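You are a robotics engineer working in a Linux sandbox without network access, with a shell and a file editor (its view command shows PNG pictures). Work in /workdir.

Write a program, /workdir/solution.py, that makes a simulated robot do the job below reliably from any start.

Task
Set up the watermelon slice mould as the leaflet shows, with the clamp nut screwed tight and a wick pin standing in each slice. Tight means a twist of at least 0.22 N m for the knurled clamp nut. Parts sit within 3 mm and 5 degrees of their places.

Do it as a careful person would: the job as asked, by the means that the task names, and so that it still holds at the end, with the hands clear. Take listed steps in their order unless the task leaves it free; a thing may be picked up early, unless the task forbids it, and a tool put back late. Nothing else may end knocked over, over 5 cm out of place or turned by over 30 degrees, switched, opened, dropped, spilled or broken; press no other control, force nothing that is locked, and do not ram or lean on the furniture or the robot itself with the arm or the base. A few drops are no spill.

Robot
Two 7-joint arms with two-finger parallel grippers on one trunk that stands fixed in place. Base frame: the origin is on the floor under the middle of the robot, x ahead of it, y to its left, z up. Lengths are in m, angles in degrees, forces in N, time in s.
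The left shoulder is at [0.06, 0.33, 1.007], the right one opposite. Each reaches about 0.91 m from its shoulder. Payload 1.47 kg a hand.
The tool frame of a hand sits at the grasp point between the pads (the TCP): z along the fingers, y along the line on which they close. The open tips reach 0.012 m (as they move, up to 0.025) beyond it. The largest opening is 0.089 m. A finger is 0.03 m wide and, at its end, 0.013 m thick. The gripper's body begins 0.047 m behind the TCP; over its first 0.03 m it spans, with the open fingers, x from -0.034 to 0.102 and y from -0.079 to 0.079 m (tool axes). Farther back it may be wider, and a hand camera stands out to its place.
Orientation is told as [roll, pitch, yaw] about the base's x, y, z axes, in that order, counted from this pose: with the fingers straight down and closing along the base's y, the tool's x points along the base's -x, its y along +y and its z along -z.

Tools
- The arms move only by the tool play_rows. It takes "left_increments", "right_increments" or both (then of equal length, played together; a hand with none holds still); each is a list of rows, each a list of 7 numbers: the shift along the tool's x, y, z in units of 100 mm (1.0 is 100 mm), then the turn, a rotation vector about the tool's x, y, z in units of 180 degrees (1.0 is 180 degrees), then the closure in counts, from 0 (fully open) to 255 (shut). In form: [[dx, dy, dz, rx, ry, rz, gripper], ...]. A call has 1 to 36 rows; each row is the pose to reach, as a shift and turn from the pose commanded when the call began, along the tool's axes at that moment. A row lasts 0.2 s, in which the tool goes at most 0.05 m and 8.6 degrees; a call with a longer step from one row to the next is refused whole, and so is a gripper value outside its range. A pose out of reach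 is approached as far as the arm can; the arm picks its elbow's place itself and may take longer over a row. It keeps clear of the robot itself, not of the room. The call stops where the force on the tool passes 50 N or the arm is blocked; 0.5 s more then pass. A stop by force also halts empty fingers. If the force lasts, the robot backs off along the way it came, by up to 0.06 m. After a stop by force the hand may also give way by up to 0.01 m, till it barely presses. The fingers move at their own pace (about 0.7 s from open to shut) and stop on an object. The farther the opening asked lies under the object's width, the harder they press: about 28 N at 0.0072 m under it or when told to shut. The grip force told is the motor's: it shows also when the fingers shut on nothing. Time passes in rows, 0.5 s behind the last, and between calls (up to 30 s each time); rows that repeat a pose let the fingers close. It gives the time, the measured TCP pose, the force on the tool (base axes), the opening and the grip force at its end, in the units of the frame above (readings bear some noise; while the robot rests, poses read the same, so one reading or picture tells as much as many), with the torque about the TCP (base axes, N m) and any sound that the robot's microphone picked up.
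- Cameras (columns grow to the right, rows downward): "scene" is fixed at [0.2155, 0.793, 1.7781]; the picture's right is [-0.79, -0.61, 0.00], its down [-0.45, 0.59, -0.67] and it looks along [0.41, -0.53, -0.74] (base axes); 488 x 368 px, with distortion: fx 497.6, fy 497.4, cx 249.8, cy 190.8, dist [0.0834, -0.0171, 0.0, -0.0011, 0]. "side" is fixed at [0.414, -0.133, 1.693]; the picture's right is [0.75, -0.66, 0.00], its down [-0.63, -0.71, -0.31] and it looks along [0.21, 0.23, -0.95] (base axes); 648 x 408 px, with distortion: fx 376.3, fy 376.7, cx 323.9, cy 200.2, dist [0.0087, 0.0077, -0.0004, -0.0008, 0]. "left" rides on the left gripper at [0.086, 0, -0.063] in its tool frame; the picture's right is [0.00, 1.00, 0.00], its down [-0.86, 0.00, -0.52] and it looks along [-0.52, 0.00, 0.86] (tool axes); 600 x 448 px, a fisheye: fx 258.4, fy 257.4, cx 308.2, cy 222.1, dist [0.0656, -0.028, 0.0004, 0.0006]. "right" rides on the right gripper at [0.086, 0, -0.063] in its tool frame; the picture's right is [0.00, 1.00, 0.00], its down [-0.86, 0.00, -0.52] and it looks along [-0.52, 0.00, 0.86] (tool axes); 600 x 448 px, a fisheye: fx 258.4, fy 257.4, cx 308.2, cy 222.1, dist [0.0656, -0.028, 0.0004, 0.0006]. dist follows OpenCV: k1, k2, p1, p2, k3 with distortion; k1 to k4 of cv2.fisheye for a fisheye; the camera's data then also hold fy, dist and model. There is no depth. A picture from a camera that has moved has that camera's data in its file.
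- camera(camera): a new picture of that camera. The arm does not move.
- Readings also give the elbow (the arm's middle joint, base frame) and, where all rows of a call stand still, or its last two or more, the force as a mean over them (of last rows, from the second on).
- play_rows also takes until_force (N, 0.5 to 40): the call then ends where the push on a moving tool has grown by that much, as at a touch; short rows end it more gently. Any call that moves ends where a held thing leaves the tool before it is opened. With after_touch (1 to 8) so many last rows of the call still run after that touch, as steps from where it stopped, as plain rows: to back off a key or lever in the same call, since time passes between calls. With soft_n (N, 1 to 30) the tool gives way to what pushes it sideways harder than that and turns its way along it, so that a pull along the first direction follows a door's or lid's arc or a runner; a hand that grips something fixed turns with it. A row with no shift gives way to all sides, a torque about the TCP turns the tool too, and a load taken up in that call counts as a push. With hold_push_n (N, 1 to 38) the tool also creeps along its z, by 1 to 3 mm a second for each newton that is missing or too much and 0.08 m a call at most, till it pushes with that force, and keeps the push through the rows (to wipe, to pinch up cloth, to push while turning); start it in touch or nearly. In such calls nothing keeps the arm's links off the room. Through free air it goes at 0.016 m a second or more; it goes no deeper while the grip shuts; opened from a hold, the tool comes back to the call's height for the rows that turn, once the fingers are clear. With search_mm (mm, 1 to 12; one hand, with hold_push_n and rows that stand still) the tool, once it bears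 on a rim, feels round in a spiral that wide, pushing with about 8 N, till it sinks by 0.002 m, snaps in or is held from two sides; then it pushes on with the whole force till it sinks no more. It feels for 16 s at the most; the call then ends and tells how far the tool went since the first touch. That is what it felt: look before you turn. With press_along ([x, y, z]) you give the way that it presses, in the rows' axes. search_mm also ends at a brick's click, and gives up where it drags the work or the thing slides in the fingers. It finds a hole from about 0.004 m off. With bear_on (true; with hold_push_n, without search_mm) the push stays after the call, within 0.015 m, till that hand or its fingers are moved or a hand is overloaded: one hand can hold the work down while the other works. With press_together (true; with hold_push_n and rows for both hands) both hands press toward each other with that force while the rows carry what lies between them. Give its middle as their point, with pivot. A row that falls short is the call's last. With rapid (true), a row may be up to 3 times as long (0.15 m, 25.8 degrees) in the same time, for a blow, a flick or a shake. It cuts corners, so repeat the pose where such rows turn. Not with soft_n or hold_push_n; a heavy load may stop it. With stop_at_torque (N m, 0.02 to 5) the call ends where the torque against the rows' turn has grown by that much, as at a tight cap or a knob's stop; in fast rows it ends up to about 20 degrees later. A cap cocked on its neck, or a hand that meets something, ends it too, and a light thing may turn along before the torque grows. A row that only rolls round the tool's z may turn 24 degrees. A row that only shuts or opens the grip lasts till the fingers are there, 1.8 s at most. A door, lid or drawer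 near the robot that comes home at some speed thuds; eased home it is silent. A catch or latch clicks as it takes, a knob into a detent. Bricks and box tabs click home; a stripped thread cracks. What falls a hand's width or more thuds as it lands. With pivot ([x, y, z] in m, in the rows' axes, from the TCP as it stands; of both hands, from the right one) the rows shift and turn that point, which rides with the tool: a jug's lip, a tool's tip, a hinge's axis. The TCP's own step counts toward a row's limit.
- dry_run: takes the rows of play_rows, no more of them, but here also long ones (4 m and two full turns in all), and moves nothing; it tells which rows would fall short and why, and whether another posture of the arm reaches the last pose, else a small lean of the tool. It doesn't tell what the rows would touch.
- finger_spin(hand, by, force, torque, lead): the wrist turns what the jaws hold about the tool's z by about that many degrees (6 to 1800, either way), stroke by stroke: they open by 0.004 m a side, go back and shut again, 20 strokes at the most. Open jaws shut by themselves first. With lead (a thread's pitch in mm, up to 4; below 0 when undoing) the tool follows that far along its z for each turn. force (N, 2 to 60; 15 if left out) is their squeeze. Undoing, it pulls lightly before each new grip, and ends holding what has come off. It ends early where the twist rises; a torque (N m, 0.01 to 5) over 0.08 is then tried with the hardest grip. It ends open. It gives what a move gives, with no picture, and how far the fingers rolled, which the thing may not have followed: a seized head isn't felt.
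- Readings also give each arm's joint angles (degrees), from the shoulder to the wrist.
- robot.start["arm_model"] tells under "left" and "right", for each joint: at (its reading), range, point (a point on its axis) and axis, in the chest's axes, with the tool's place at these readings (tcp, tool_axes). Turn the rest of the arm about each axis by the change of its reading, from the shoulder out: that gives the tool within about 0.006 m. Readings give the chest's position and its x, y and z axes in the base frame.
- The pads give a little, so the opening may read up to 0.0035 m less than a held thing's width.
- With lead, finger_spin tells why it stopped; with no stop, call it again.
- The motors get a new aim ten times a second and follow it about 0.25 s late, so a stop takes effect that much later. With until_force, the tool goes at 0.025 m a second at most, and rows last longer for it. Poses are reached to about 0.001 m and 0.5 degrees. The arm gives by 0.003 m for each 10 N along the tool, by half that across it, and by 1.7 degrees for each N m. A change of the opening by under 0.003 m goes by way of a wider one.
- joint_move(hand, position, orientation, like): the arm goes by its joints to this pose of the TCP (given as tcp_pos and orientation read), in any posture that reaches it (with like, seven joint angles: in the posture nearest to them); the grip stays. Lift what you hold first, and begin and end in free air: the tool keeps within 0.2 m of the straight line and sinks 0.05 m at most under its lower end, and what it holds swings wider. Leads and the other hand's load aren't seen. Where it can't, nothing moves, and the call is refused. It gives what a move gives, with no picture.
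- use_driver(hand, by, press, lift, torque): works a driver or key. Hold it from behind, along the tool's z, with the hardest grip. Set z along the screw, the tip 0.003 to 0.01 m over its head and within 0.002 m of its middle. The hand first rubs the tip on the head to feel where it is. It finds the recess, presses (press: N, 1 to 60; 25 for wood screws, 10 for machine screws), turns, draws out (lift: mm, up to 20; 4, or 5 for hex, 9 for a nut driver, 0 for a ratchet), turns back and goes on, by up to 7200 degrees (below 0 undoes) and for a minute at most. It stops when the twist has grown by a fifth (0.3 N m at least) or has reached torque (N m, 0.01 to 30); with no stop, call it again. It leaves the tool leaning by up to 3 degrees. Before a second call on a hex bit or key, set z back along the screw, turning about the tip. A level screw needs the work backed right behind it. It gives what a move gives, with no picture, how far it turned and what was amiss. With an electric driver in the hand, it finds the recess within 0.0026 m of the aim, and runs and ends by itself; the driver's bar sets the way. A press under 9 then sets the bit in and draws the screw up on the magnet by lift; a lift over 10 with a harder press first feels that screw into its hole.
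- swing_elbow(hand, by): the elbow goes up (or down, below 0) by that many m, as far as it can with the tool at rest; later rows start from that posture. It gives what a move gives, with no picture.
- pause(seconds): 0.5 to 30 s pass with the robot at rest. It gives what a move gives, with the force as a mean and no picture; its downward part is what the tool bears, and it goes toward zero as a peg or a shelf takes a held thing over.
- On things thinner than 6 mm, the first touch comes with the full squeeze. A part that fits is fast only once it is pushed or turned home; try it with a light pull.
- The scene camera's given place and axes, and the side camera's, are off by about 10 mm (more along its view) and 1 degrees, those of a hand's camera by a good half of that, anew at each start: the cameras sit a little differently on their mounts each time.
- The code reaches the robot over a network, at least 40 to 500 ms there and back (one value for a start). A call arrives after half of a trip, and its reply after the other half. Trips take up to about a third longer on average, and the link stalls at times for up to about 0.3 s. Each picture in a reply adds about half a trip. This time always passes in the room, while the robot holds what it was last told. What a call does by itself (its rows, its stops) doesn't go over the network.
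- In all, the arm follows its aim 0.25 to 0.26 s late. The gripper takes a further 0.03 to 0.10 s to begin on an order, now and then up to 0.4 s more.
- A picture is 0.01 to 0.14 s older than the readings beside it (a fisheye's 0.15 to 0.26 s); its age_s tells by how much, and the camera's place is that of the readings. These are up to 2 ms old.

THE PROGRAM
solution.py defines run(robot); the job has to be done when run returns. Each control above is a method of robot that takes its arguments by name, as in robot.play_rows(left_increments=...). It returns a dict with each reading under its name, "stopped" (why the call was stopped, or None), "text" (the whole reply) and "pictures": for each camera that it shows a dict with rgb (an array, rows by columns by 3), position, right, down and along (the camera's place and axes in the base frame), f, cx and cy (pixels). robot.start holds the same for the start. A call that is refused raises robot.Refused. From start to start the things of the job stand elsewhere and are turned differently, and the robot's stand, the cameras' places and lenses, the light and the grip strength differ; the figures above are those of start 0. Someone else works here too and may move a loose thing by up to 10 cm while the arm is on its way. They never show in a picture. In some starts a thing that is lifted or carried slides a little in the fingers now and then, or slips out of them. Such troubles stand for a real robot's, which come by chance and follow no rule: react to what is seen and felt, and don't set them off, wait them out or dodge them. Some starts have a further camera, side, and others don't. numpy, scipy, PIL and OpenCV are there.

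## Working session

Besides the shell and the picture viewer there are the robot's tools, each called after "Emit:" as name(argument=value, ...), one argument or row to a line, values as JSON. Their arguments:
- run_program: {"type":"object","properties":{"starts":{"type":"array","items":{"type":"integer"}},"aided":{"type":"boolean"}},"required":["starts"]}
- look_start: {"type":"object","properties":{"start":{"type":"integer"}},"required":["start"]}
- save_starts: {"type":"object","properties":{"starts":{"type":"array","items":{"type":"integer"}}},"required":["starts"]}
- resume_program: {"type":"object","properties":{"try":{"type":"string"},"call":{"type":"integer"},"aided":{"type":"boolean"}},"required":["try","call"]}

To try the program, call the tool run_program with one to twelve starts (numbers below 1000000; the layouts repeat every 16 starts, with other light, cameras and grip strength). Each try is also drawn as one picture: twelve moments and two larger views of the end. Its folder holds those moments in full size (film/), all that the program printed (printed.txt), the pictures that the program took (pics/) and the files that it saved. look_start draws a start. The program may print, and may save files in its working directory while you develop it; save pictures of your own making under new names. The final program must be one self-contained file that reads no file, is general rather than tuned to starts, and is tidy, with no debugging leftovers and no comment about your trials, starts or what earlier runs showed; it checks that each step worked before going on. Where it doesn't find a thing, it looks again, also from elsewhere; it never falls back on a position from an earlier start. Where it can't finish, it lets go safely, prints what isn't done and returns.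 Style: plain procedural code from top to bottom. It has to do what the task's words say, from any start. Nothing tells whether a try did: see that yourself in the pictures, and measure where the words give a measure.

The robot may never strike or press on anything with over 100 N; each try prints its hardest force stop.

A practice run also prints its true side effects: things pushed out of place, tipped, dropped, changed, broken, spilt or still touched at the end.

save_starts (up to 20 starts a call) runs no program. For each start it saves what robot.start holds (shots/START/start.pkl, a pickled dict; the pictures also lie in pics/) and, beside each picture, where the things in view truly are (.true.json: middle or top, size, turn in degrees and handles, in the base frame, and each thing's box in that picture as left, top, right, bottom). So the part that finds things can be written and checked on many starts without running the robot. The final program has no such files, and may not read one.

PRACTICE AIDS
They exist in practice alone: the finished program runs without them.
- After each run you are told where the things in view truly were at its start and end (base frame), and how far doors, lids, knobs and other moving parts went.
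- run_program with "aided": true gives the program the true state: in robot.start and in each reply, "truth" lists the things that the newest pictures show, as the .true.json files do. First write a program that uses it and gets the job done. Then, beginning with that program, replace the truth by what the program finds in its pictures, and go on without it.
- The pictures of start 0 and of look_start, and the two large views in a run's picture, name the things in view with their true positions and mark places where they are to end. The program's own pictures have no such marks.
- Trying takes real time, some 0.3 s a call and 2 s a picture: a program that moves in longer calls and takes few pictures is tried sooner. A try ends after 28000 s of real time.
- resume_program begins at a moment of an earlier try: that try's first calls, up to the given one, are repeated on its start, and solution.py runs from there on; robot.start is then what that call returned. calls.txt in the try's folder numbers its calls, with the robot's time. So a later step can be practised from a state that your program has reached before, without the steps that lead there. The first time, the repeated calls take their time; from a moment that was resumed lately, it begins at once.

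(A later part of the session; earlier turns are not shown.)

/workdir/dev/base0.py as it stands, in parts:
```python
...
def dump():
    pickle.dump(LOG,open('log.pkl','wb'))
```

View /workdir/v/a.png

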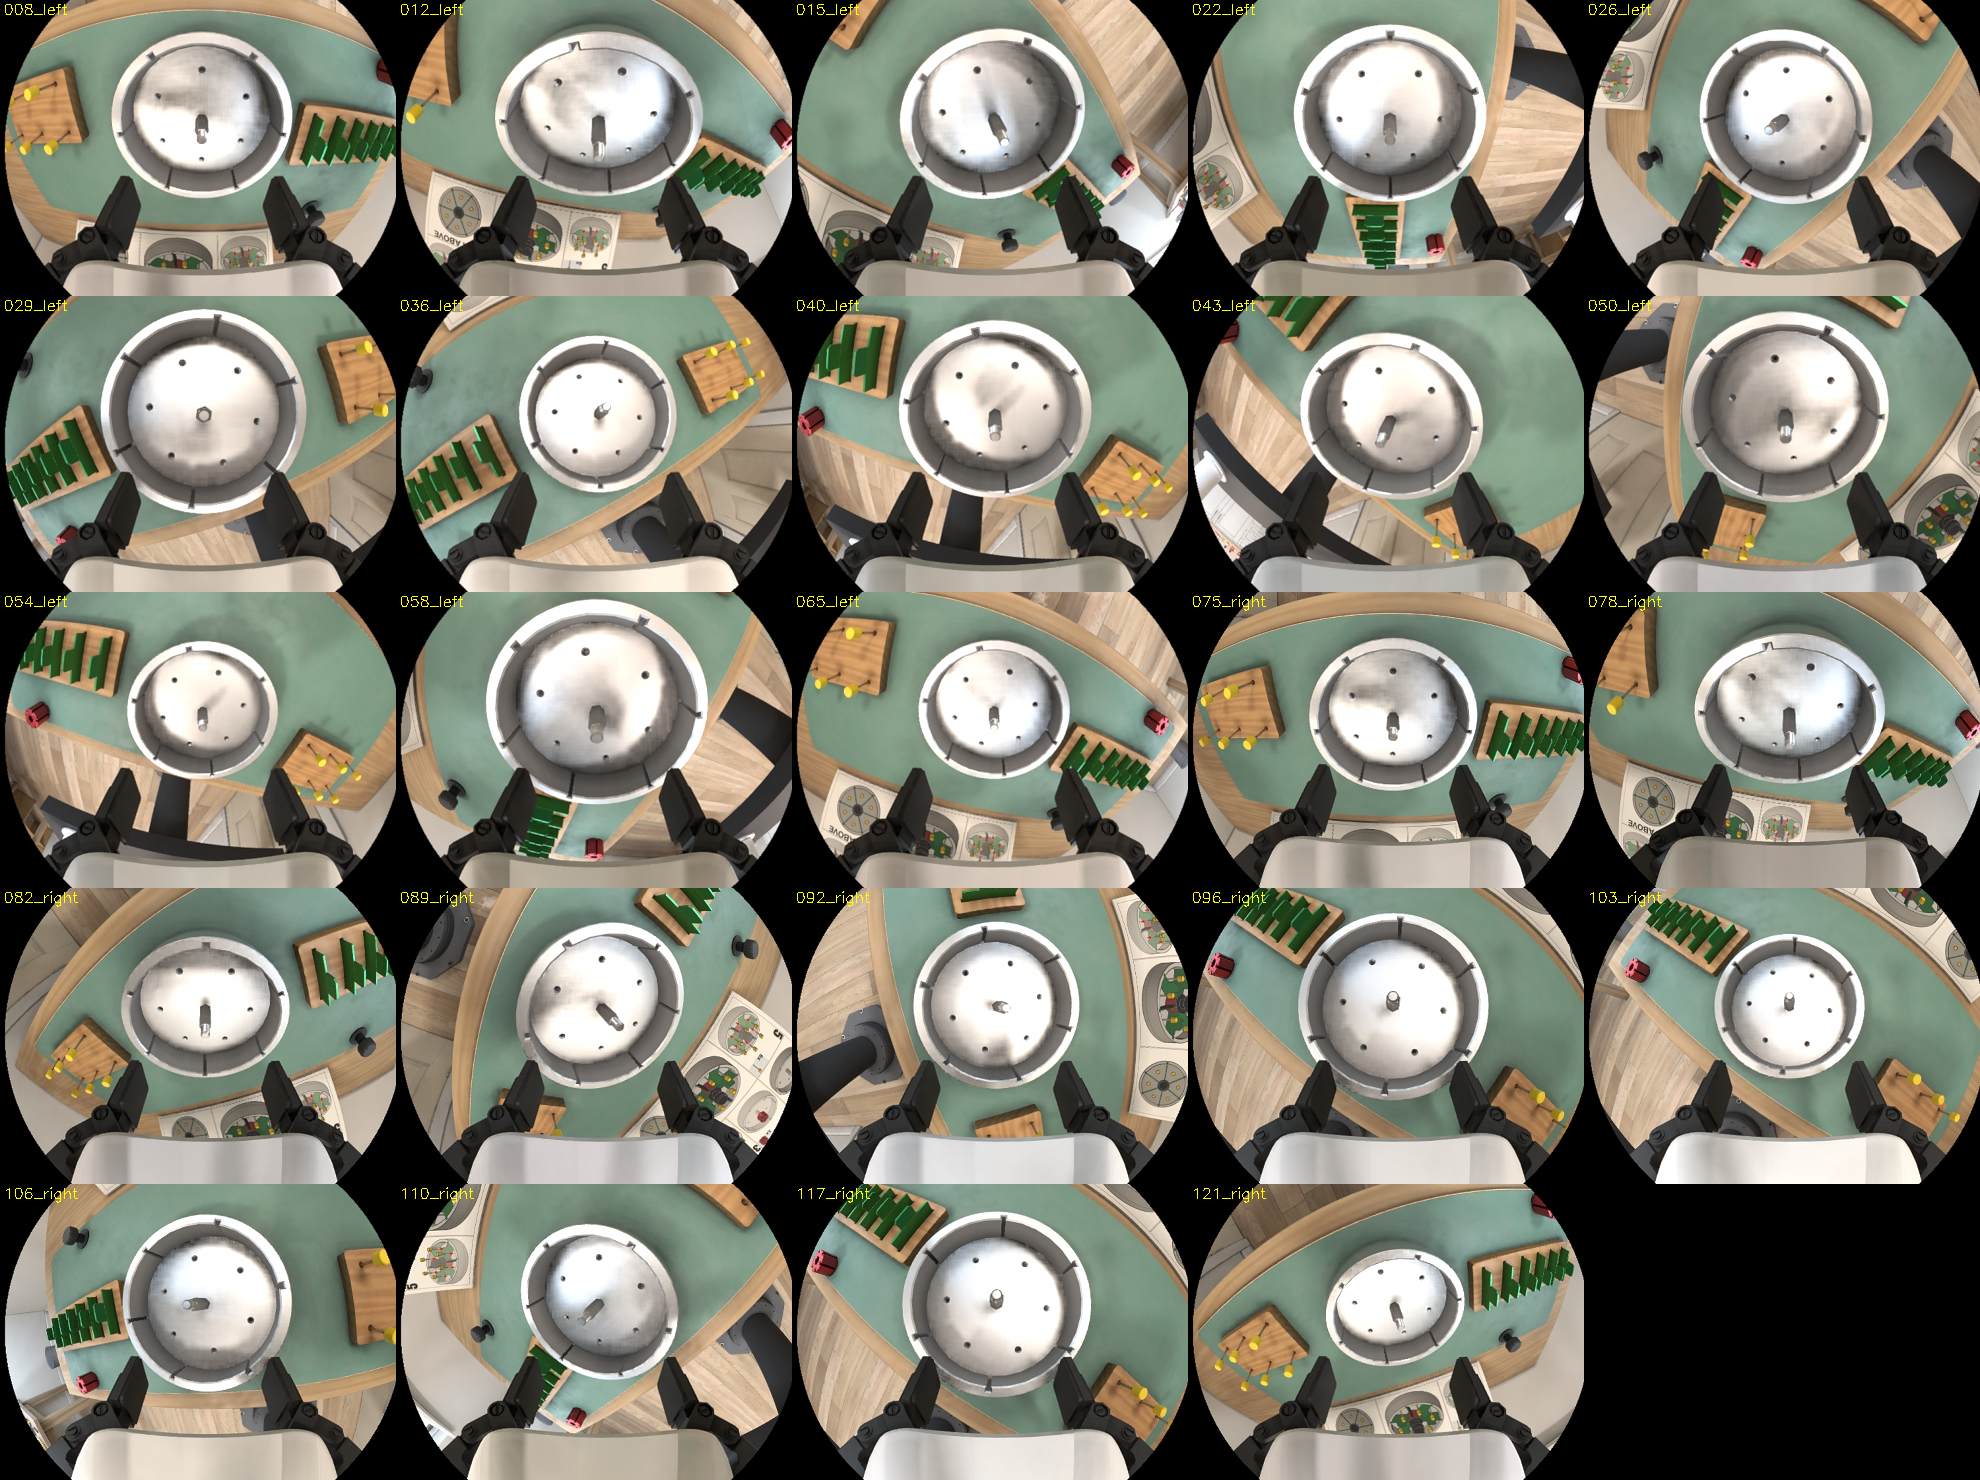

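View /workdir/runs/005_start3/film.png

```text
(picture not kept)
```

```bash
cd /workdir; cat > dev/off.py <<'E'
import pickle,numpy as np,cv2
from scipy.spatial.transform import Rotation as Rot
from scipy.optimize import least_squares
from scipy.ndimage import map_coordinates,gaussian_filter
np.set_printoptions(precision=4,suppress=True,linewidth=200)
R0=np.diag([-1.,1,-1])
CAMP=np.array([0.086,0,-0.063]); a=np.radians(31.17)
CAMR=np.array([[0,1,0],[-np.cos(a),0,-np.sin(a)],[-np.sin(a),0,np.cos(a)]]).T
def views(path):
    L=pickle.load(open(path,'rb')); last={}; out=[]
    for tag,r in L:
        last.update(r)
        if tag.startswith('snap'):
            for c,p in r['pictures'].items():
                v=dict(p); v['hand']=c; v['tag']=tag
                v['C']=Rot.from_matrix(np.array([p['right'],p['down'],p['along']]).T).as_matrix(); v['c']=np.array(p['position'])
                if c in('left','right'):
                    v['p']=np.array(last[c+'_tcp_pos']); v['R']=Rot.from_euler('xyz',last[c+'_orientation'],degrees=True).as_matrix()@R0
                    v['q']=np.array(last[c+'_joint angles']); v['w']=last[c+'_grip_width']
                v['truth']=r.get('truth',last.get('truth'))
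                out.append(v)
    return out
def proj(v,P,c=None,C=None):
    c=v['c'] if c is None else c; C=v['C'] if C is None else C
    X=(np.asarray(P)-c)@C; r=np.hypot(X[...,0],X[...,1])+1e-12; t=np.arctan2(r,X[...,2]); k=v['dist']
    s=t*(1+k[0]*t**2+k[1]*t**4+k[2]*t**6+k[3]*t**8)/r
    return np.stack([v['cx']+v['f']*s*X[...,0],v['cy']+v['fy']*s*X[...,1]],-1)
def rect(v,ctr,z,half,res,c=None,C=None,img=None):
    g=np.arange(-half,half+res/2,res); X,Y=np.meshgrid(g,g,indexing='ij')
    uv=proj(v,np.stack([ctr[0]+X,ctr[1]+Y,X*0+z],-1),c,C).astype(np.float32)
    return cv2.remap(v['rgb'] if img is None else img,uv[...,0],uv[...,1],cv2.INTER_CUBIC)
E
cat > dev/c1.py <<'E'
import sys; sys.path.insert(0,'dev')
from off import *
V=views('runs/005_start3/log.pkl')
for v in V:
    print(v['hand'],1000*v['R'].T@(v['c']-v['p']),np.degrees(Rot.from_matrix(v['R'].T@v['C']@CAMR.T).as_rotvec()), 1000*(v['c']-v['p']-v['R']@CAMP))
L=[rect(v,[0.635,0.08],0.749,0.09,0.0005) for v in V]
cv2.imwrite('v/a.png',np.vstack([np.hstack(L[i:i+5]) for i in range(0,15,5)])[...,::-1])
E
python3 dev/c1.py
```

```text
left [ 86.3903   0.7    -62.9509] [ 0.0054 -0.077  -0.0296] [-0.3902  0.7    -0.0498]
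left [ 86.1603   1.0071 -62.8978] [ 0.0315 -0.0028  0.0113] [-0.4666  0.9015 -0.1414]
left [ 85.5536   0.4936 -62.6798] [0.0212 0.0384 0.0182] [-0.0283  0.7108 -0.1984]
left [ 85.5107   0.0625 -62.8508] [ 0.0563  0.0125 -0.0337] [-0.0602  0.4893 -0.1499]
left [ 85.2121  -0.2435 -63.0893] [-0.0204  0.0733 -0.01  ] [-0.215   0.8012  0.0067]
left [ 85.4791  -0.9154 -63.1807] [ 0.0167  0.0789 -0.0042] [-0.1585  1.0568 -0.0025]
left [ 85.766   -1.0658 -63.2813] [-0.0328  0.0817 -0.0113] [ 0.1938  1.1094 -0.0404]
left [ 86.5725  -0.7941 -62.8479] [-0.0632  0.0861 -0.0182] [ 0.2692  0.9417 -0.1489]
left [ 86.7256  -1.1124 -63.0034] [-0.098   0.0331 -0.0605] [-0.3154  1.2757  0.1927]
left [ 86.992   -0.1055 -63.0533] [-0.0902 -0.0362 -0.0024] [-0.4387  0.8961  0.0511]
left [ 86.1981  -1.0141 -63.1019] [-0.0568  0.063   0.016 ] [-0.1679  1.0197  0.1001]
left [ 85.0771  -0.2078 -63.0011] [ 0.0159  0.1002 -0.0002] [-0.1204  0.9384  0.0004]
left [ 86.1646   0.9245 -62.949 ] [ 0.07   -0.0229  0.0276] [-0.4694  0.8134 -0.0497]
right [ 86.2838   1.     -62.1016] [-0.0262 -0.0074  0.0107] [-0.2806  1.     -0.8994]
right [ 86.2925   0.8434 -61.5294] [-0.0157  0.0205 -0.0509] [-0.1961  0.8287 -1.4948]
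right [ 87.1027   1.0536 -61.9987] [-0.0362 -0.0429  0.0415] [-0.2672  1.369  -1.176 ]
right [ 87.2031   0.1961 -61.8156] [ 0.0207  0.0116 -0.012 ] [-0.0961  1.3435 -1.0365]
right [ 86.4115  -0.6927 -61.6633] [-0.0484 -0.0039  0.0153] [-0.2931  0.9352 -1.2147]
right [ 86.212   -0.9319 -61.5336] [-0.0641  0.0168 -0.0638] [ 0.2147  1.2946 -1.1583]
right [ 85.7054  -0.7082 -61.6235] [-0.0326  0.1099 -0.0647] [ 0.0439  0.8988 -1.2936]
right [ 85.252   -0.7161 -61.499 ] [ 0.0562  0.0416 -0.043 ] [ 0.1156  1.205  -1.3637]
right [ 85.3847  -0.1626 -61.8733] [ 0.0792  0.0724 -0.0625] [ 0.1549  0.8079 -0.9988]
right [ 85.5778  -0.8457 -61.8484] [-0.0859  0.1094  0.0058] [-0.3063  0.815  -1.2089]
right [ 86.6366   0.6952 -61.7885] [ 0.0472 -0.0075 -0.0017] [-0.1097  0.9915 -1.1666]
```

View /workdir/v/a.png

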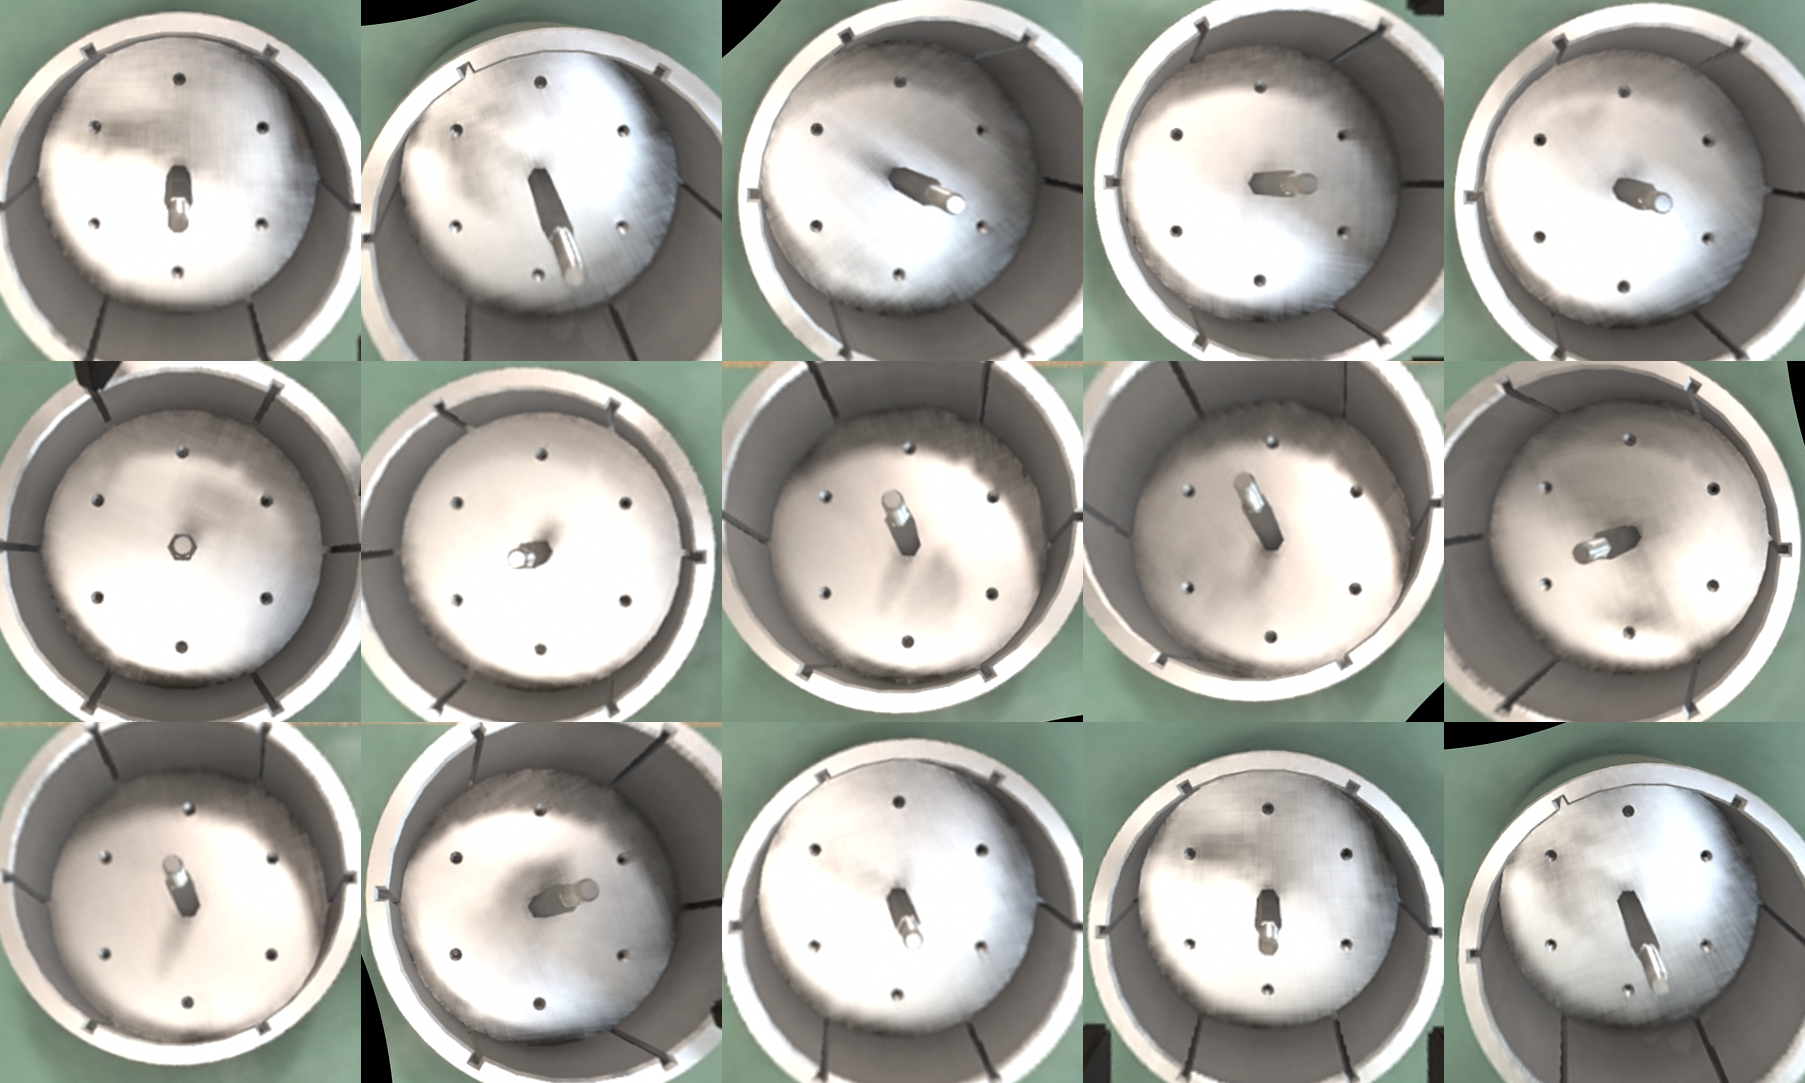

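```bash
cd /workdir; cat > dev/c2.py <<'E'
import sys; sys.path.insert(0,'dev')
from off import *
V=views('runs/005_start3/log.pkl')
def lin(v): return v['rgb'].astype(np.float32).mean(2)
def hole(v,P,search,c=None,C=None,rad=0.00275):
    res=0.0001; half=search+0.005
    im=rect(v,P,P[2],half,res,c,C,lin(v))
    im=gaussian_filter(im,1.5)
    gx,gy=np.gradient(im); m=np.hypot(gx,gy)+1e-6; w=np.minimum(m,np.percentile(m,97)*0.5)/m
    k=np.arange(-40,41)*res; X,Y=np.meshgrid(k,k,indexing='ij'); r=np.hypot(X,Y)+1e-9
    ring=np.exp(-0.5*((r-rad)/0.0002)**2)
    sc=cv2.filter2D(gx*w,-1,(ring*X/r).astype(np.float32))+cv2.filter2D(gy*w,-1,(ring*Y/r).astype(np.float32))
    sc=sc[45:-45,45:-45]; i,j=np.unravel_index(sc.argmax(),sc.shape)
    return np.array([P[0]-half+(i+45)*res,P[1]-half+(j+45)*res,P[2]]),sc.max()
A=np.radians(np.arange(6)*60)
for v in V:
    v['h']=np.array([proj(v,hole(v,np.array([0.635+0.048*np.cos(a),0.08+0.048*np.sin(a),0.749]),0.008)[0]) for a in A])
def campose(v,x,src):
    if src=='tcp': R=v['R']; p=v['p']
    else: R=v['C']@CAMR.T; p=v['c']-R@CAMP
    return p+R@(CAMP+x[:3]), R@CAMR@Rot.from_rotvec(x[3:6]).as_matrix()
def holes(x): return np.stack([x[0]+x[4]*np.cos(A+x[3]),x[1]+x[4]*np.sin(A+x[3]),x[2]+0*A],-1)
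for h in('left','right'):
  W=[v for v in V if v['hand']==h]
  for src in('tcp','cam'):
    def f(x): return np.concatenate([(proj(v,holes(x[6:]),*campose(v,x,src))-v['h']).ravel() for v in W])
    s=least_squares(f,np.r_[np.zeros(6),0.635,0.08,0.749,0,0.048],loss='soft_l1',f_scale=0.3,x_scale=1e-3)
    r=s.fun.reshape(len(W),6,2)
    print(h,src,s.x[:3]*1000,np.degrees(s.x[3:6]),s.x[6:]*1000,'rms',np.sqrt((r**2).mean()),np.median(abs(r)),'per-view mean',r.mean(1).std(0))
    if src=='cam':
        for v in W: v['c2'],v['C2']=campose(v,s.x,src)
pickle.dump(V,open('v/V.pkl','wb'))
L=[rect(v,[0.635,0.08],0.781,0.09,0.0005,v['c2'],v['C2']) for v in V]
cv2.imwrite('v/a.png',np.vstack([np.hstack(L[i:i+5]) for i in range(0,15,5)])[...,::-1])
E
python3 dev/c2.py
```

```text
left tcp [-1.1209 -0.6042 -2.6658] [-0.6927  0.8582 -0.4051] [635.0909  80.1748 753.3914   4.3058  47.7022] rms 0.5817115388891552 0.3912300701072482 per-view mean [0.2475 0.309 ]
left cam [-1.1386 -0.802  -2.0622] [-0.7986  1.0093 -0.7505] [635.0529  80.9831 752.9764  10.8907  47.681 ] rms 0.5708631381025899 0.35040622285782774 per-view mean [0.2707 0.2136]
right tcp [  2.9048  -0.9351 -11.8097] [-0.2876 -0.0585 -0.6195] [634.9537  79.9698 754.1239   7.1     47.5322] rms 0.42560779736607307 0.19776753901359712 per-view mean [0.1632 0.1992]
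right cam [  2.3506  -0.931  -11.6249] [-0.1617 -0.0727 -0.4996] [635.1902  81.007  752.342    5.112   47.6033] rms 0.45188994858937104 0.1991328656166118 per-view mean [0.2403 0.1945]
```

```bash
cd /workdir; sed -i "s/if src=='cam':/if src=='tcp':/" dev/c2.py; cat >> dev/c2.py <<'E'
# rim: polar unwrap
def polar(v,z,r0,r1,dr=0.0001,n=1440):
    r=np.arange(r0,r1,dr); a=np.arange(n)*2*np.pi/n
    Rr,Aa=np.meshgrid(r,a,indexing='ij')
    uv=proj(v,np.stack([0.635+Rr*np.cos(Aa),0.08+Rr*np.sin(Aa),Rr*0+z],-1),v['c2'],v['C2']).astype(np.float32)
    return cv2.remap(v['rgb'],uv[...,0],uv[...,1],cv2.INTER_CUBIC)
cv2.imwrite('v/a.png',np.vstack([polar(V[i],0.785,0.066,0.082) for i in(0,1,3,5,9,11,13,18)])[...,::-1])
E
python3 dev/c2.py
```

```text
left tcp [-1.1209 -0.6042 -2.6658] [-0.6927  0.8582 -0.4051] [635.0909  80.1748 753.3914   4.3058  47.7022] rms 0.5817115388891552 0.3912300701072482 per-view mean [0.2475 0.309 ]
left cam [-1.1386 -0.802  -2.0622] [-0.7986  1.0093 -0.7505] [635.0529  80.9831 752.9764  10.8907  47.681 ] rms 0.5708631381025899 0.35040622285782774 per-view mean [0.2707 0.2136]
right tcp [  2.9048  -0.9351 -11.8097] [-0.2876 -0.0585 -0.6195] [634.9537  79.9698 754.1239   7.1     47.5322] rms 0.42560779736607307 0.19776753901359712 per-view mean [0.1632 0.1992]
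right cam [  2.3506  -0.931  -11.6249] [-0.1617 -0.0727 -0.4996] [635.1902  81.007  752.342    5.112   47.6033] rms 0.45188994858937104 0.1991328656166118 per-view mean [0.2403 0.1945]
```

View /workdir/v/a.png

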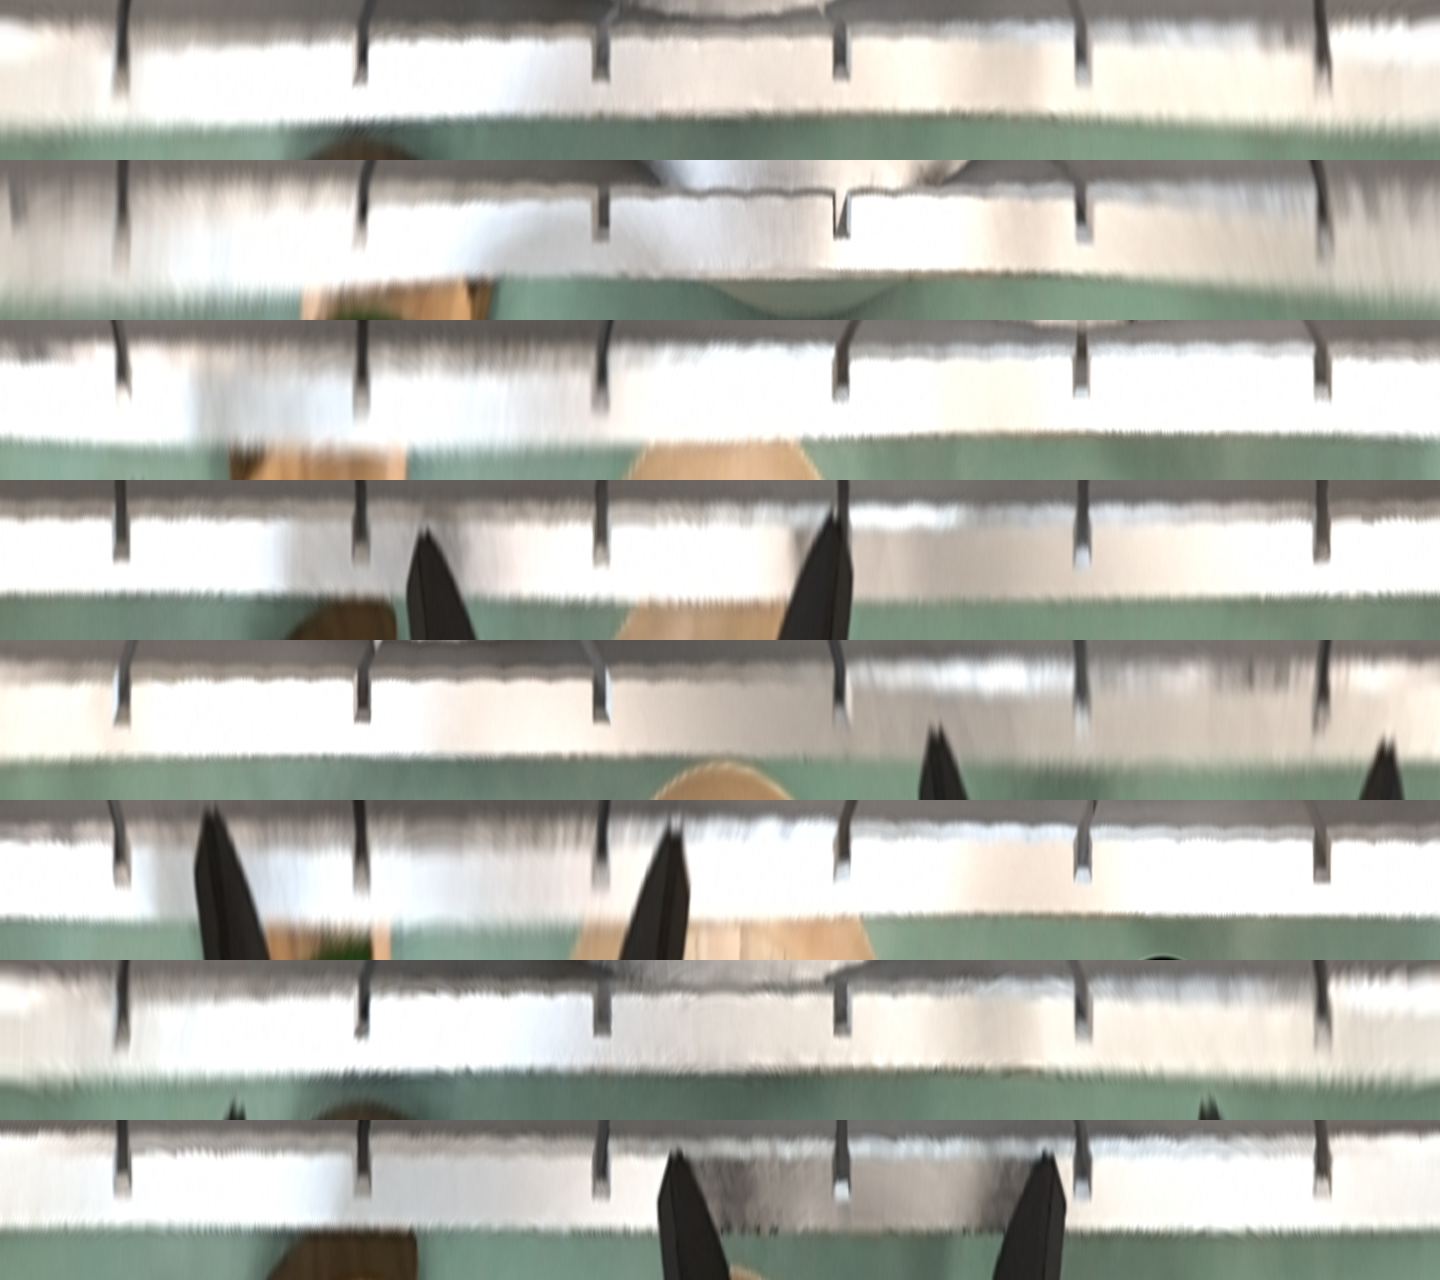

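```bash
cd /workdir; cat > dev/c3.py <<'E'
import sys; sys.path.insert(0,'dev')
from off import *
V=pickle.load(open('v/V.pkl','rb'))
A=np.radians(np.arange(6)*60)
def ray(v,uv):
    x=(uv[...,0]-v['cx'])/v['f']; y=(uv[...,1]-v['cy'])/v['fy']; d=np.hypot(x,y)+1e-12; t=d.copy(); k=v['dist']
    for _ in range(8): t=d/(1+k[0]*t**2+k[1]*t**4+k[2]*t**6+k[3]*t**8)
    return np.stack([x/d*np.sin(t),y/d*np.sin(t),np.cos(t)],-1)
def rim(v,z=0.786,R=0.078):
    im=v['rgb'].min(2).astype(np.float32)
    a=np.arange(120)*np.pi/60; r=R+np.arange(-0.0025,0.00251,0.00005)
    P=np.stack([0.635+np.outer(np.cos(a),r),0.08+np.outer(np.sin(a),r),np.full((120,len(r)),z)],-1)
    uv=proj(v,P,v['c2'],v['C2'])
    pr=map_coordinates(im,[uv[...,1],uv[...,0]],order=3,mode='nearest')
    g=-gaussian_filter(pr,(0,5),order=(0,1)); j=g.argmax(1)
    ok=(j>5)&(j<len(r)-6)&(pr[:,10]-pr[:,-10]>25)&(uv[np.arange(120),j,1]>3)&(pr.min(1)>60)
    return uv[np.arange(120),j][ok]
for v in V: v['rim']=rim(v)
def campose(v,x): return v['p']+v['R']@(CAMP+x[:3]), v['R']@CAMR@Rot.from_rotvec(x[3:6]).as_matrix()
def onplane(v,uv,z,c,C):
    d=ray(v,uv)@C.T; return c+d*((z-c[2])/d[:,2])[:,None]
for intr in(0,1):
  def f(x,split=False):
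    out=[];O=[]
    cx,cy,zf,yaw,rh,zr,rr=x[12:19]
    for v in V:
        v=dict(v)
        if intr: v['f']*=1+x[19]; v['fy']*=1+x[20]; v['cx']+=x[21]*258; v['cy']+=x[22]*258; v['dist']=np.array(v['dist'])+[x[23],0,0,0]
        c,C=campose(v,x[:6] if v['hand']=='left' else x[6:12])
        H=onplane(v,v['h'],zf,c,C)[:,:2]-np.stack([cx+rh*np.cos(A+yaw),cy+rh*np.sin(A+yaw)],-1)
        P=onplane(v,v['rim'],zr,c,C); e=np.hypot(P[:,0]-cx,P[:,1]-cy)-rr
        out+=[H.ravel()*1000,e*400]; O.append((H*1000,e*1000))
    return O if split else np.concatenate(out)
  s=least_squares(f,np.r_[np.zeros(12),0.635,0.08,0.753,0,0.0475,0.786,0.078,np.zeros(5*intr)],loss='cauchy',f_scale=0.2,x_scale=1e-3)
  x=s.x; print(x[:6]*1000,x[6:12]*1000,x[12:]*1000,s.cost)
  O=f(x,True); print('hole',np.median([abs(o[0]) for o in O]),'rim',np.median(np.concatenate([abs(o[1]) for o in O])),[round(float(np.median(o[1])),2) for o in O],[len(o[1]) for o in O])
  if not intr:
    for v in V: v['c2'],v['C2']=campose(v,x[:6] if v['hand']=='left' else x[6:12])
    print(np.array([o[0] for o in O]).reshape(len(O),-1).round(1))
pickle.dump(V,open('v/V2.pkl','wb'))
E
python3 dev/c3.py
```

```text
[-1.9102 -0.5392 -2.9469 -5.8879 13.1548 -0.8735] [  2.2556  -0.5566 -13.2244   2.1897  -5.0828  -1.9499] [634.9823  80.102  753.7423  -2.4945  47.8879 785.7588  77.1832] 15.797588184832264
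hole 0.22140412867516224 rim 0.14157702056026567 [0.02, 0.09, 0.02, 0.05, -0.08, -0.02, 0.01, -0.05, 0.01, -0.08, 0.05, -0.1, 0.06, -0.02, 0.3, -0.13, 0.05, -0.0, -0.13, 0.03, -0.03, -0.12, 0.01, 0.02] [114, 113, 112, 118, 116, 98, 120, 113, 107, 113, 114, 103, 110, 112, 115, 119, 110, 109, 88, 108, 105, 110, 88, 120]
[[ 0.5 -0.1 -0.9 -0.   0.1 -0.1  0.2 -0.2 -0.2  0.8 -0.1 -0.2]
 [-0.9 -0.1 -1.   0.7  0.5 -0.   0.4 -0.3 -0.2  0.7 -0.6  0.8]
 [ 0.4 -0.  -0.9 -0.9 -0.4 -1.3 -0.2 -0.3  0.1 -0.   0.4  0. ]
 [ 0.2  0.1 -1.3 -0.2  0.1 -1.2  1.   0.1 -0.1 -0.   0.2  0.1]
 [ 0.5 -0.  -0.2 -1.3  1.1 -0.2  1.   0.3  0.4 -0.1  0.4 -0. ]
 [ 0.1 -0.1  0.  -0.2  0.7 -1.2  0.8  0.3  0.4  0.6  0.1 -0.4]
 [-0.   0.  -0.   0.  -0.1  0.   0.4  0.4 -0.   0.1  0.   0. ]
 [-0.2  0.  -0.4 -0.   0.4 -0.5  0.9  0.5 -0.3  1.1  0.   1. ]
 [-0.1 -0.1 -0.1 -0.2 -0.1  0.   1.4  0.1  1.1  0.8  0.2  1.1]
 [-0.1 -0.   0.  -0.  -0.4 -0.2  0.6  0.7 -0.1  1.3 -0.6  1.3]
 [ 0.2  0.4  0.1  0.2  1.   0.1  1.3  0.8  1.1  1.1  0.7  1.1]
 [ 0.4 -0.  -0.4 -1.3  0.8 -1.6  1.2  0.3  0.3 -0.3  0.3 -0. ]
 [-0.  -0.3 -1.  -0.2 -0.2 -0.1 -0.  -0.2  0.1 -0.1 -0.5  0.2]
 [ 0.1 -0.4 -0.9 -0.4  0.2 -0.4  0.1 -0.4  0.2 -0.5 -0.1 -0.2]
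 [-0.5  0.2 -0.9  0.3  0.6  0.3  0.5 -0.   0.2  0.   0.3 -0.3]
 [ 0.2 -0.3  0.2 -0.3 -0.  -0.3 -0.1 -0.3  0.1 -0.4 -0.9  0.9]
 [ 0.4 -0.2  0.5 -0.2  0.2 -0.2  0.1 -0.4  0.2 -0.2  0.1 -0.1]
 [ 0.   0.2 -0.   0.1 -0.2  0.3 -0.2  0.1 -0.  -0.2 -0.1  0.4]
 [ 0.2 -0.1  0.2  0.  -0.1  0.1 -0.1 -0.  -0.1 -0.3  0.1 -0.2]
 [-0.2  0.2  0.2  0.3 -0.1  0.3 -0.3  0.2 -0.1  0.2 -0.1  0.1]
 [ 0.3 -0.1 -0.7 -0.7  0.8 -0.6  0.9  0.4  0.1 -0.2  0.3 -0.1]
 [ 0.2  0.  -0.9 -1.2  0.8 -0.9  1.1  0.2 -0.2 -0.  -0.1 -0.1]
 [ 0.4  0.1  0.1  0.3 -0.2  0.3 -0.1 -0.1 -0.   0.   0.4  0.1]
 [-1.1 -0.3 -1.4  0.1  0.1 -0.1 -0.2  0.1 -0.2 -0.1 -0.1  0.1]]
[ -2.8704  -0.555   -1.1489 -63.5053   0.6436   1.3236] [  1.5332  -0.5414 -11.3041 -56.717  -17.5619   0.1163] [634.9849  80.1069 753.5415  -5.8754  46.1315 783.834   75.1731  22.142   26.2381 -12.5802  63.6043 -18.1185] 14.316582190799547
hole 0.2120179384279275 rim 0.1347158821933675 [0.04, 0.0, 0.03, 0.06, -0.08, 0.08, 0.02, -0.0, -0.03, -0.06, -0.01, -0.06, 0.04, -0.02, 0.18, -0.13, 0.06, -0.01, -0.06, -0.01, -0.07, -0.2, 0.08, 0.03] [114, 113, 112, 118, 116, 98, 120, 113, 107, 113, 114, 103, 110, 112, 115, 119, 110, 109, 88, 108, 105, 110, 88, 120]
```

```bash
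cd /workdir; cat > dev/base1.py <<'E'
import math, pickle, time
import numpy as np, cv2
from scipy.spatial.transform import Rotation as Rot
np.set_printoptions(precision=4,suppress=True,linewidth=200)
R0=np.diag([-1.,1.,-1.])
S={}
LOG=[]
AIM={}
SIDE={'left':1,'right':-1}
def ori(roll=0,pitch=0,yaw=0):
    return Rot.from_euler('xyz',[roll,pitch,yaw],degrees=True).as_matrix()@R0
def euler(R): return [float(a) for a in Rot.from_matrix(R@R0).as_euler('xyz',degrees=True)]
def pose(h):
    r=S['r']; return np.array(r[h+'_tcp_pos']),ori(*r[h+'_orientation'])
def note(r,tag=''):
    S['r']={**S['r'],**r}
    LOG.append((tag,{k:v for k,v in r.items()}))
    return r
def init(robot):
    S['robot']=robot; S['r']=dict(robot.start); S['g']={'left':0,'right':0}
    LOG.append(('start',dict(robot.start)))
    for h in SIDE: AIM[h]=pose(h)
def extra(r):
    return [l for l in r['text'].split('\n') if not l.startswith(('left_','right_','time','chest','left joints','right joints'))]
def move(h,p=None,R=None,g=None,step=0.04,astep=8,hold=0,tag='',**kw):
    p0,Ra=AIM[h]
    p=p0 if p is None else np.array(p,float); R=Ra if R is None else R
    if g is not None: S['g'][h]=g
    d=Ra.T@(p-p0); w=Rot.from_matrix(Ra.T@R).as_rotvec()
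    n=max(1,math.ceil(max(np.linalg.norm(d)/step,np.degrees(np.linalg.norm(w))/astep)))
    rows=[list(d*10*k/n)+list(w/np.pi*k/n)+[S['g'][h]] for k in list(range(1,n+1))+[n]*hold]
    rows=[[float(x) for x in r] for r in rows]
    r=note(S['robot'].play_rows(**{h+'_increments':rows},**kw),tag or 'move')
    AIM[h]=pose(h) if (r['stopped'] or 'reach' in r['text'] or 'hold_push_n' in kw) else (p,R)
    return r
def jmove(h,p,R):
    sg=SIDE[h]; ph=math.degrees(math.atan2(p[1]-0.33*sg,p[0]-0.06))
    psi=euler(R)[2]; rel=(sg*(psi-ph))%360
    like=[-sg*ph,35,0,85,0,55,rel-180]
    r=note(S['robot'].joint_move(hand=h,position=[float(x) for x in p],orientation=euler(R),like=like),'jmove')
    AIM[h]=(np.array(p,float),R)
    return r
def pause(t=0.5,tag='pause'):
    return note(S['robot'].pause(seconds=t),tag)
def err(h):
    q,Q=pose(h); p,R=AIM[h]; return np.round((q-p)*1000,1),np.round(np.degrees(Rot.from_matrix(Q@R.T).as_rotvec()),2)
def show(h,s=''):
    r=S['r']; print(s,'t',r['time'],r[h+'_tcp_pos'],*err(h),'F',r[h+'_contact_force'],'M',r[h+'_moment'],'w',r[h+'_grip_width'],r[h+'_finger_force'],extra(r))
def snap(c,tag=''):
    r=note(S['robot'].camera(camera=c),'snap '+tag)
    return r['pictures'][c]
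def dump():
    pickle.dump(LOG,open('log.pkl','wb'))
E
cat > dev/e3.py <<'E'
def run(robot):
    init(robot); t0=time.time()
    h='left'
    r=jmove(h,[0.6,0.3,0.95],ori(0,0,90)); show(h,'jmove'); print(r['left_joint angles'])
    for i in range(4): pause(); show(h,'pause')
    for i in range(5): move(h); show(h,'zero')
    for i in range(5): move(h,hold=4); show(h,'zero hold')
    for i in range(6): move(h,AIM[h][0]+[0.0003,0,0]); show(h,'0.3')
    for i in range(6): move(h,AIM[h][0]+[0,0,-0.005],hold=2); show(h,'down5')
    for i in range(3):
        r=move(h,[0.62,0.08,0.9],ori(0,0,150)); show(h,'long'); print(r['left_joint angles']); pause(); show(h,'  pause')
        r=move(h,[0.65,0.35,0.9],ori(0,0,30)); show(h,'long'); print(r['left_joint angles']); pause(); show(h,'  pause')
    r=jmove(h,[0.735,0.08,0.85],ori(0,0,90)); show(h,'jmove'); print(r['left_joint angles'])
    r=jmove(h,[0.735,0.15,0.85],ori(0,0,180)); show(h,'jmove'); print(r['left_joint angles'])
    r=jmove(h,[0.56,0.23,0.85],ori(0,0,90)); show(h,'jmove'); print(r['left_joint angles'])
    for g in [0,60,120,160,200,225,255]:
        move(h,[0.56,0.22,0.775],g=g,hold=4); show(h,f'g {g}'); snap(h,'g')
        move(h,[0.56,0.22,0.745],step=0.002,until_force=3); show(h,'touch')
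        pause(); show(h,'  pause')
    move(h,[0.56,0.22,0.85])
    print(time.time()-t0)
    dump()
E
cat dev/base1.py dev/e3.py > solution.py
```

```text
(no output)
```

Emit:
run_program(
  starts=[3],
)

```text
start 3: the program ran to its end; ended at 106 s after 71 calls; force stops 0; side effects: none; picture: runs/006_start3/film.png
truly, at the start (base frame, m): grooved mould core middle [0.551, 0.327, 0.755], turned 95.0 degrees; mould divider middle [0.655, 0.385, 0.763], turned 0.0 degrees; mould divider middle [0.655, 0.349, 0.763], turned 0.0 degrees; mould divider middle [0.655, 0.313, 0.763], turned 0.0 degrees; mould divider middle [0.655, 0.277, 0.763], turned 0.0 degrees; mould divider middle [0.655, 0.241, 0.763], turned 0.0 degrees; mould divider middle [0.655, 0.205, 0.763], turned 0.0 degrees; wick pin middle [0.584, -0.081, 0.769], turned 0.0 degrees; wick pin middle [0.586, -0.136, 0.769], turned 0.0 degrees; wick pin middle [0.585, -0.189, 0.769], turned 0.0 degrees; wick pin middle [0.645, -0.079, 0.769], turned 0.0 degrees; wick pin middle [0.645, -0.134, 0.769], turned 0.0 degrees; wick pin middle [0.644, -0.19, 0.769], turned 0.0 degrees; knurled clamp nut middle [0.808, 0.281, 0.758], turned -6.0 degrees; slice mould pan middle [0.635, 0.08, 0.768], turned -90.0 degrees
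truly, at the end (base frame, m): grooved mould core middle [0.551, 0.327, 0.755], turned 95.0 degrees; mould divider middle [0.655, 0.385, 0.763], turned 0.0 degrees; mould divider middle [0.655, 0.349, 0.763], turned 0.0 degrees; mould divider middle [0.655, 0.313, 0.763], turned 0.0 degrees; mould divider middle [0.655, 0.277, 0.763], turned 0.0 degrees; mould divider middle [0.655, 0.241, 0.763], turned 0.0 degrees; mould divider middle [0.655, 0.205, 0.763], turned 0.0 degrees; wick pin middle [0.584, -0.081, 0.769], turned 0.0 degrees; wick pin middle [0.586, -0.136, 0.769], turned 0.0 degrees; wick pin middle [0.586, -0.189, 0.769], turned 0.0 degrees; wick pin middle [0.644, -0.079, 0.769], turned 0.0 degrees; wick pin middle [0.646, -0.134, 0.769], turned 0.0 degrees; wick pin middle [0.644, -0.19, 0.769], turned 0.0 degrees; knurled clamp nut middle [0.808, 0.281, 0.758], turned -6.0 degrees; slice mould pan middle [0.635, 0.08, 0.768], turned -90.0 degrees; mould board middle [0.685, 0.08, 0.743], turned -90.0 degrees
0.2 []
touch t 83.2 [0.5598, 0.2196, 0.7623] [0. 0. 0.] [0. 0. 0.] F [0.5, 0.8, 0.7] M [-0.01, -0.01, 0.02] w 0.0464 0.0 ["stopped in row 9 (left hand): the force on the tool changed by as much as was asked; the commanded pose now lies on the row's line, as far along as the tool got"]
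  pause t 84.3 [0.5598, 0.2195, 0.7623] [ 0.  -0.1  0. ] [0. 0. 0.] F [0.2, -0.5, 1.0] M [0.01, 0.05, 0.02] w 0.0464 0.1 []
g 160 t 85.9 [0.5592, 0.22, 0.7742] [-0.8  0.  -0.8] [0. 0. 0.] F [-0.2, 0.2, -0.1] M [0.0, 0.0, 0.0] w 0.0328 0.1 []
touch t 88.3 [0.5599, 0.2203, 0.7637] [0. 0. 0.] [0. 0. 0.] F [-0.2, -0.3, 1.6] M [0.04, 0.0, -0.02] w 0.0328 0.1 ["stopped in row 8 (left hand): the force on the tool changed by as much as was asked; the commanded pose now lies on the row's line, as far along as the tool got"]
  pause t 89.5 [0.5599, 0.2203, 0.7637] [0. 0. 0.] [-0.  -0.1  0. ] F [-0.2, 0.6, 1.3] M [0.0, 0.01, -0.01] w 0.0328 0.7 []
g 200 t 91.1 [0.5596, 0.22, 0.7746] [-0.4  0.  -0.4] [-0.  -0.1  0. ] F [0.7, 1.1, 0.8] M [0.0, 0.02, 0.03] w 0.019 0.2 []
touch t 93.5 [0.5602, 0.2199, 0.7642] [0. 0. 0.] [0. 0. 0.] F [-0.8, -0.1, 0.4] M [0.03, 0.03, 0.03] w 0.019 0.1 ["stopped in row 8 (left hand): the force on the tool changed by as much as was asked; the commanded pose now lies on the row's line, as far along as the tool got"]
  pause t 94.6 [0.5602, 0.2199, 0.7642] [0. 0. 0.] [0. 0. 0.] F [-0.7, -0.2, 0.9] M [0.01, 0.02, 0.0] w 0.019 0.0 []
g 225 t 96.2 [0.56, 0.22, 0.7743] [ 0.   0.  -0.7] [ 0.   0.  -0.1] F [0.3, 0.7, 0.1] M [0.03, -0.02, 0.0] w 0.011 0.0 []
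touch t 98.7 [0.5595, 0.22, 0.7642] [0. 0. 0.] [0. 0. 0.] F [0.0, 1.1, 0.3] M [0.01, 0.0, 0.0] w 0.011 0.0 ["stopped in row 8 (left hand): the force on the tool changed by as much as was asked; the commanded pose now lies on the row's line, as far along as the tool got"]
  pause t 99.8 [0.5606, 0.2203, 0.7639] [ 1.1  0.3 -0.3] [0. 0. 0.] F [-1.2, 0.0, 0.9] M [0.0, 0.01, -0.01] w 0.011 0.2 []
g 255 t 101.4 [0.5601, 0.2202, 0.7748] [ 0.1  0.2 -0.2] [0. 0. 0.] F [-0.2, -1.0, -0.4] M [0.03, -0.02, -0.02] w 0.0 23.3 []
touch t 103.8 [0.56, 0.2201, 0.7632] [0. 0. 0.] [0. 0. 0.] F [0.1, 0.5, -0.1] M [0.04, 0.05, 0.04] w 0.0 21.7 ["stopped in row 8 (left hand): the force on the tool changed by as much as was asked; the commanded pose now lies on the row's line, as far along as the tool got"]
  pause t 105.0 [0.56, 0.2201, 0.7632] [0. 0. 0.] [0. 0. 0.] F [1.0, 0.2, 0.6] M [-0.02, -0.03, 0.0] w 0.0 22.5 []
120.79053449630737
```

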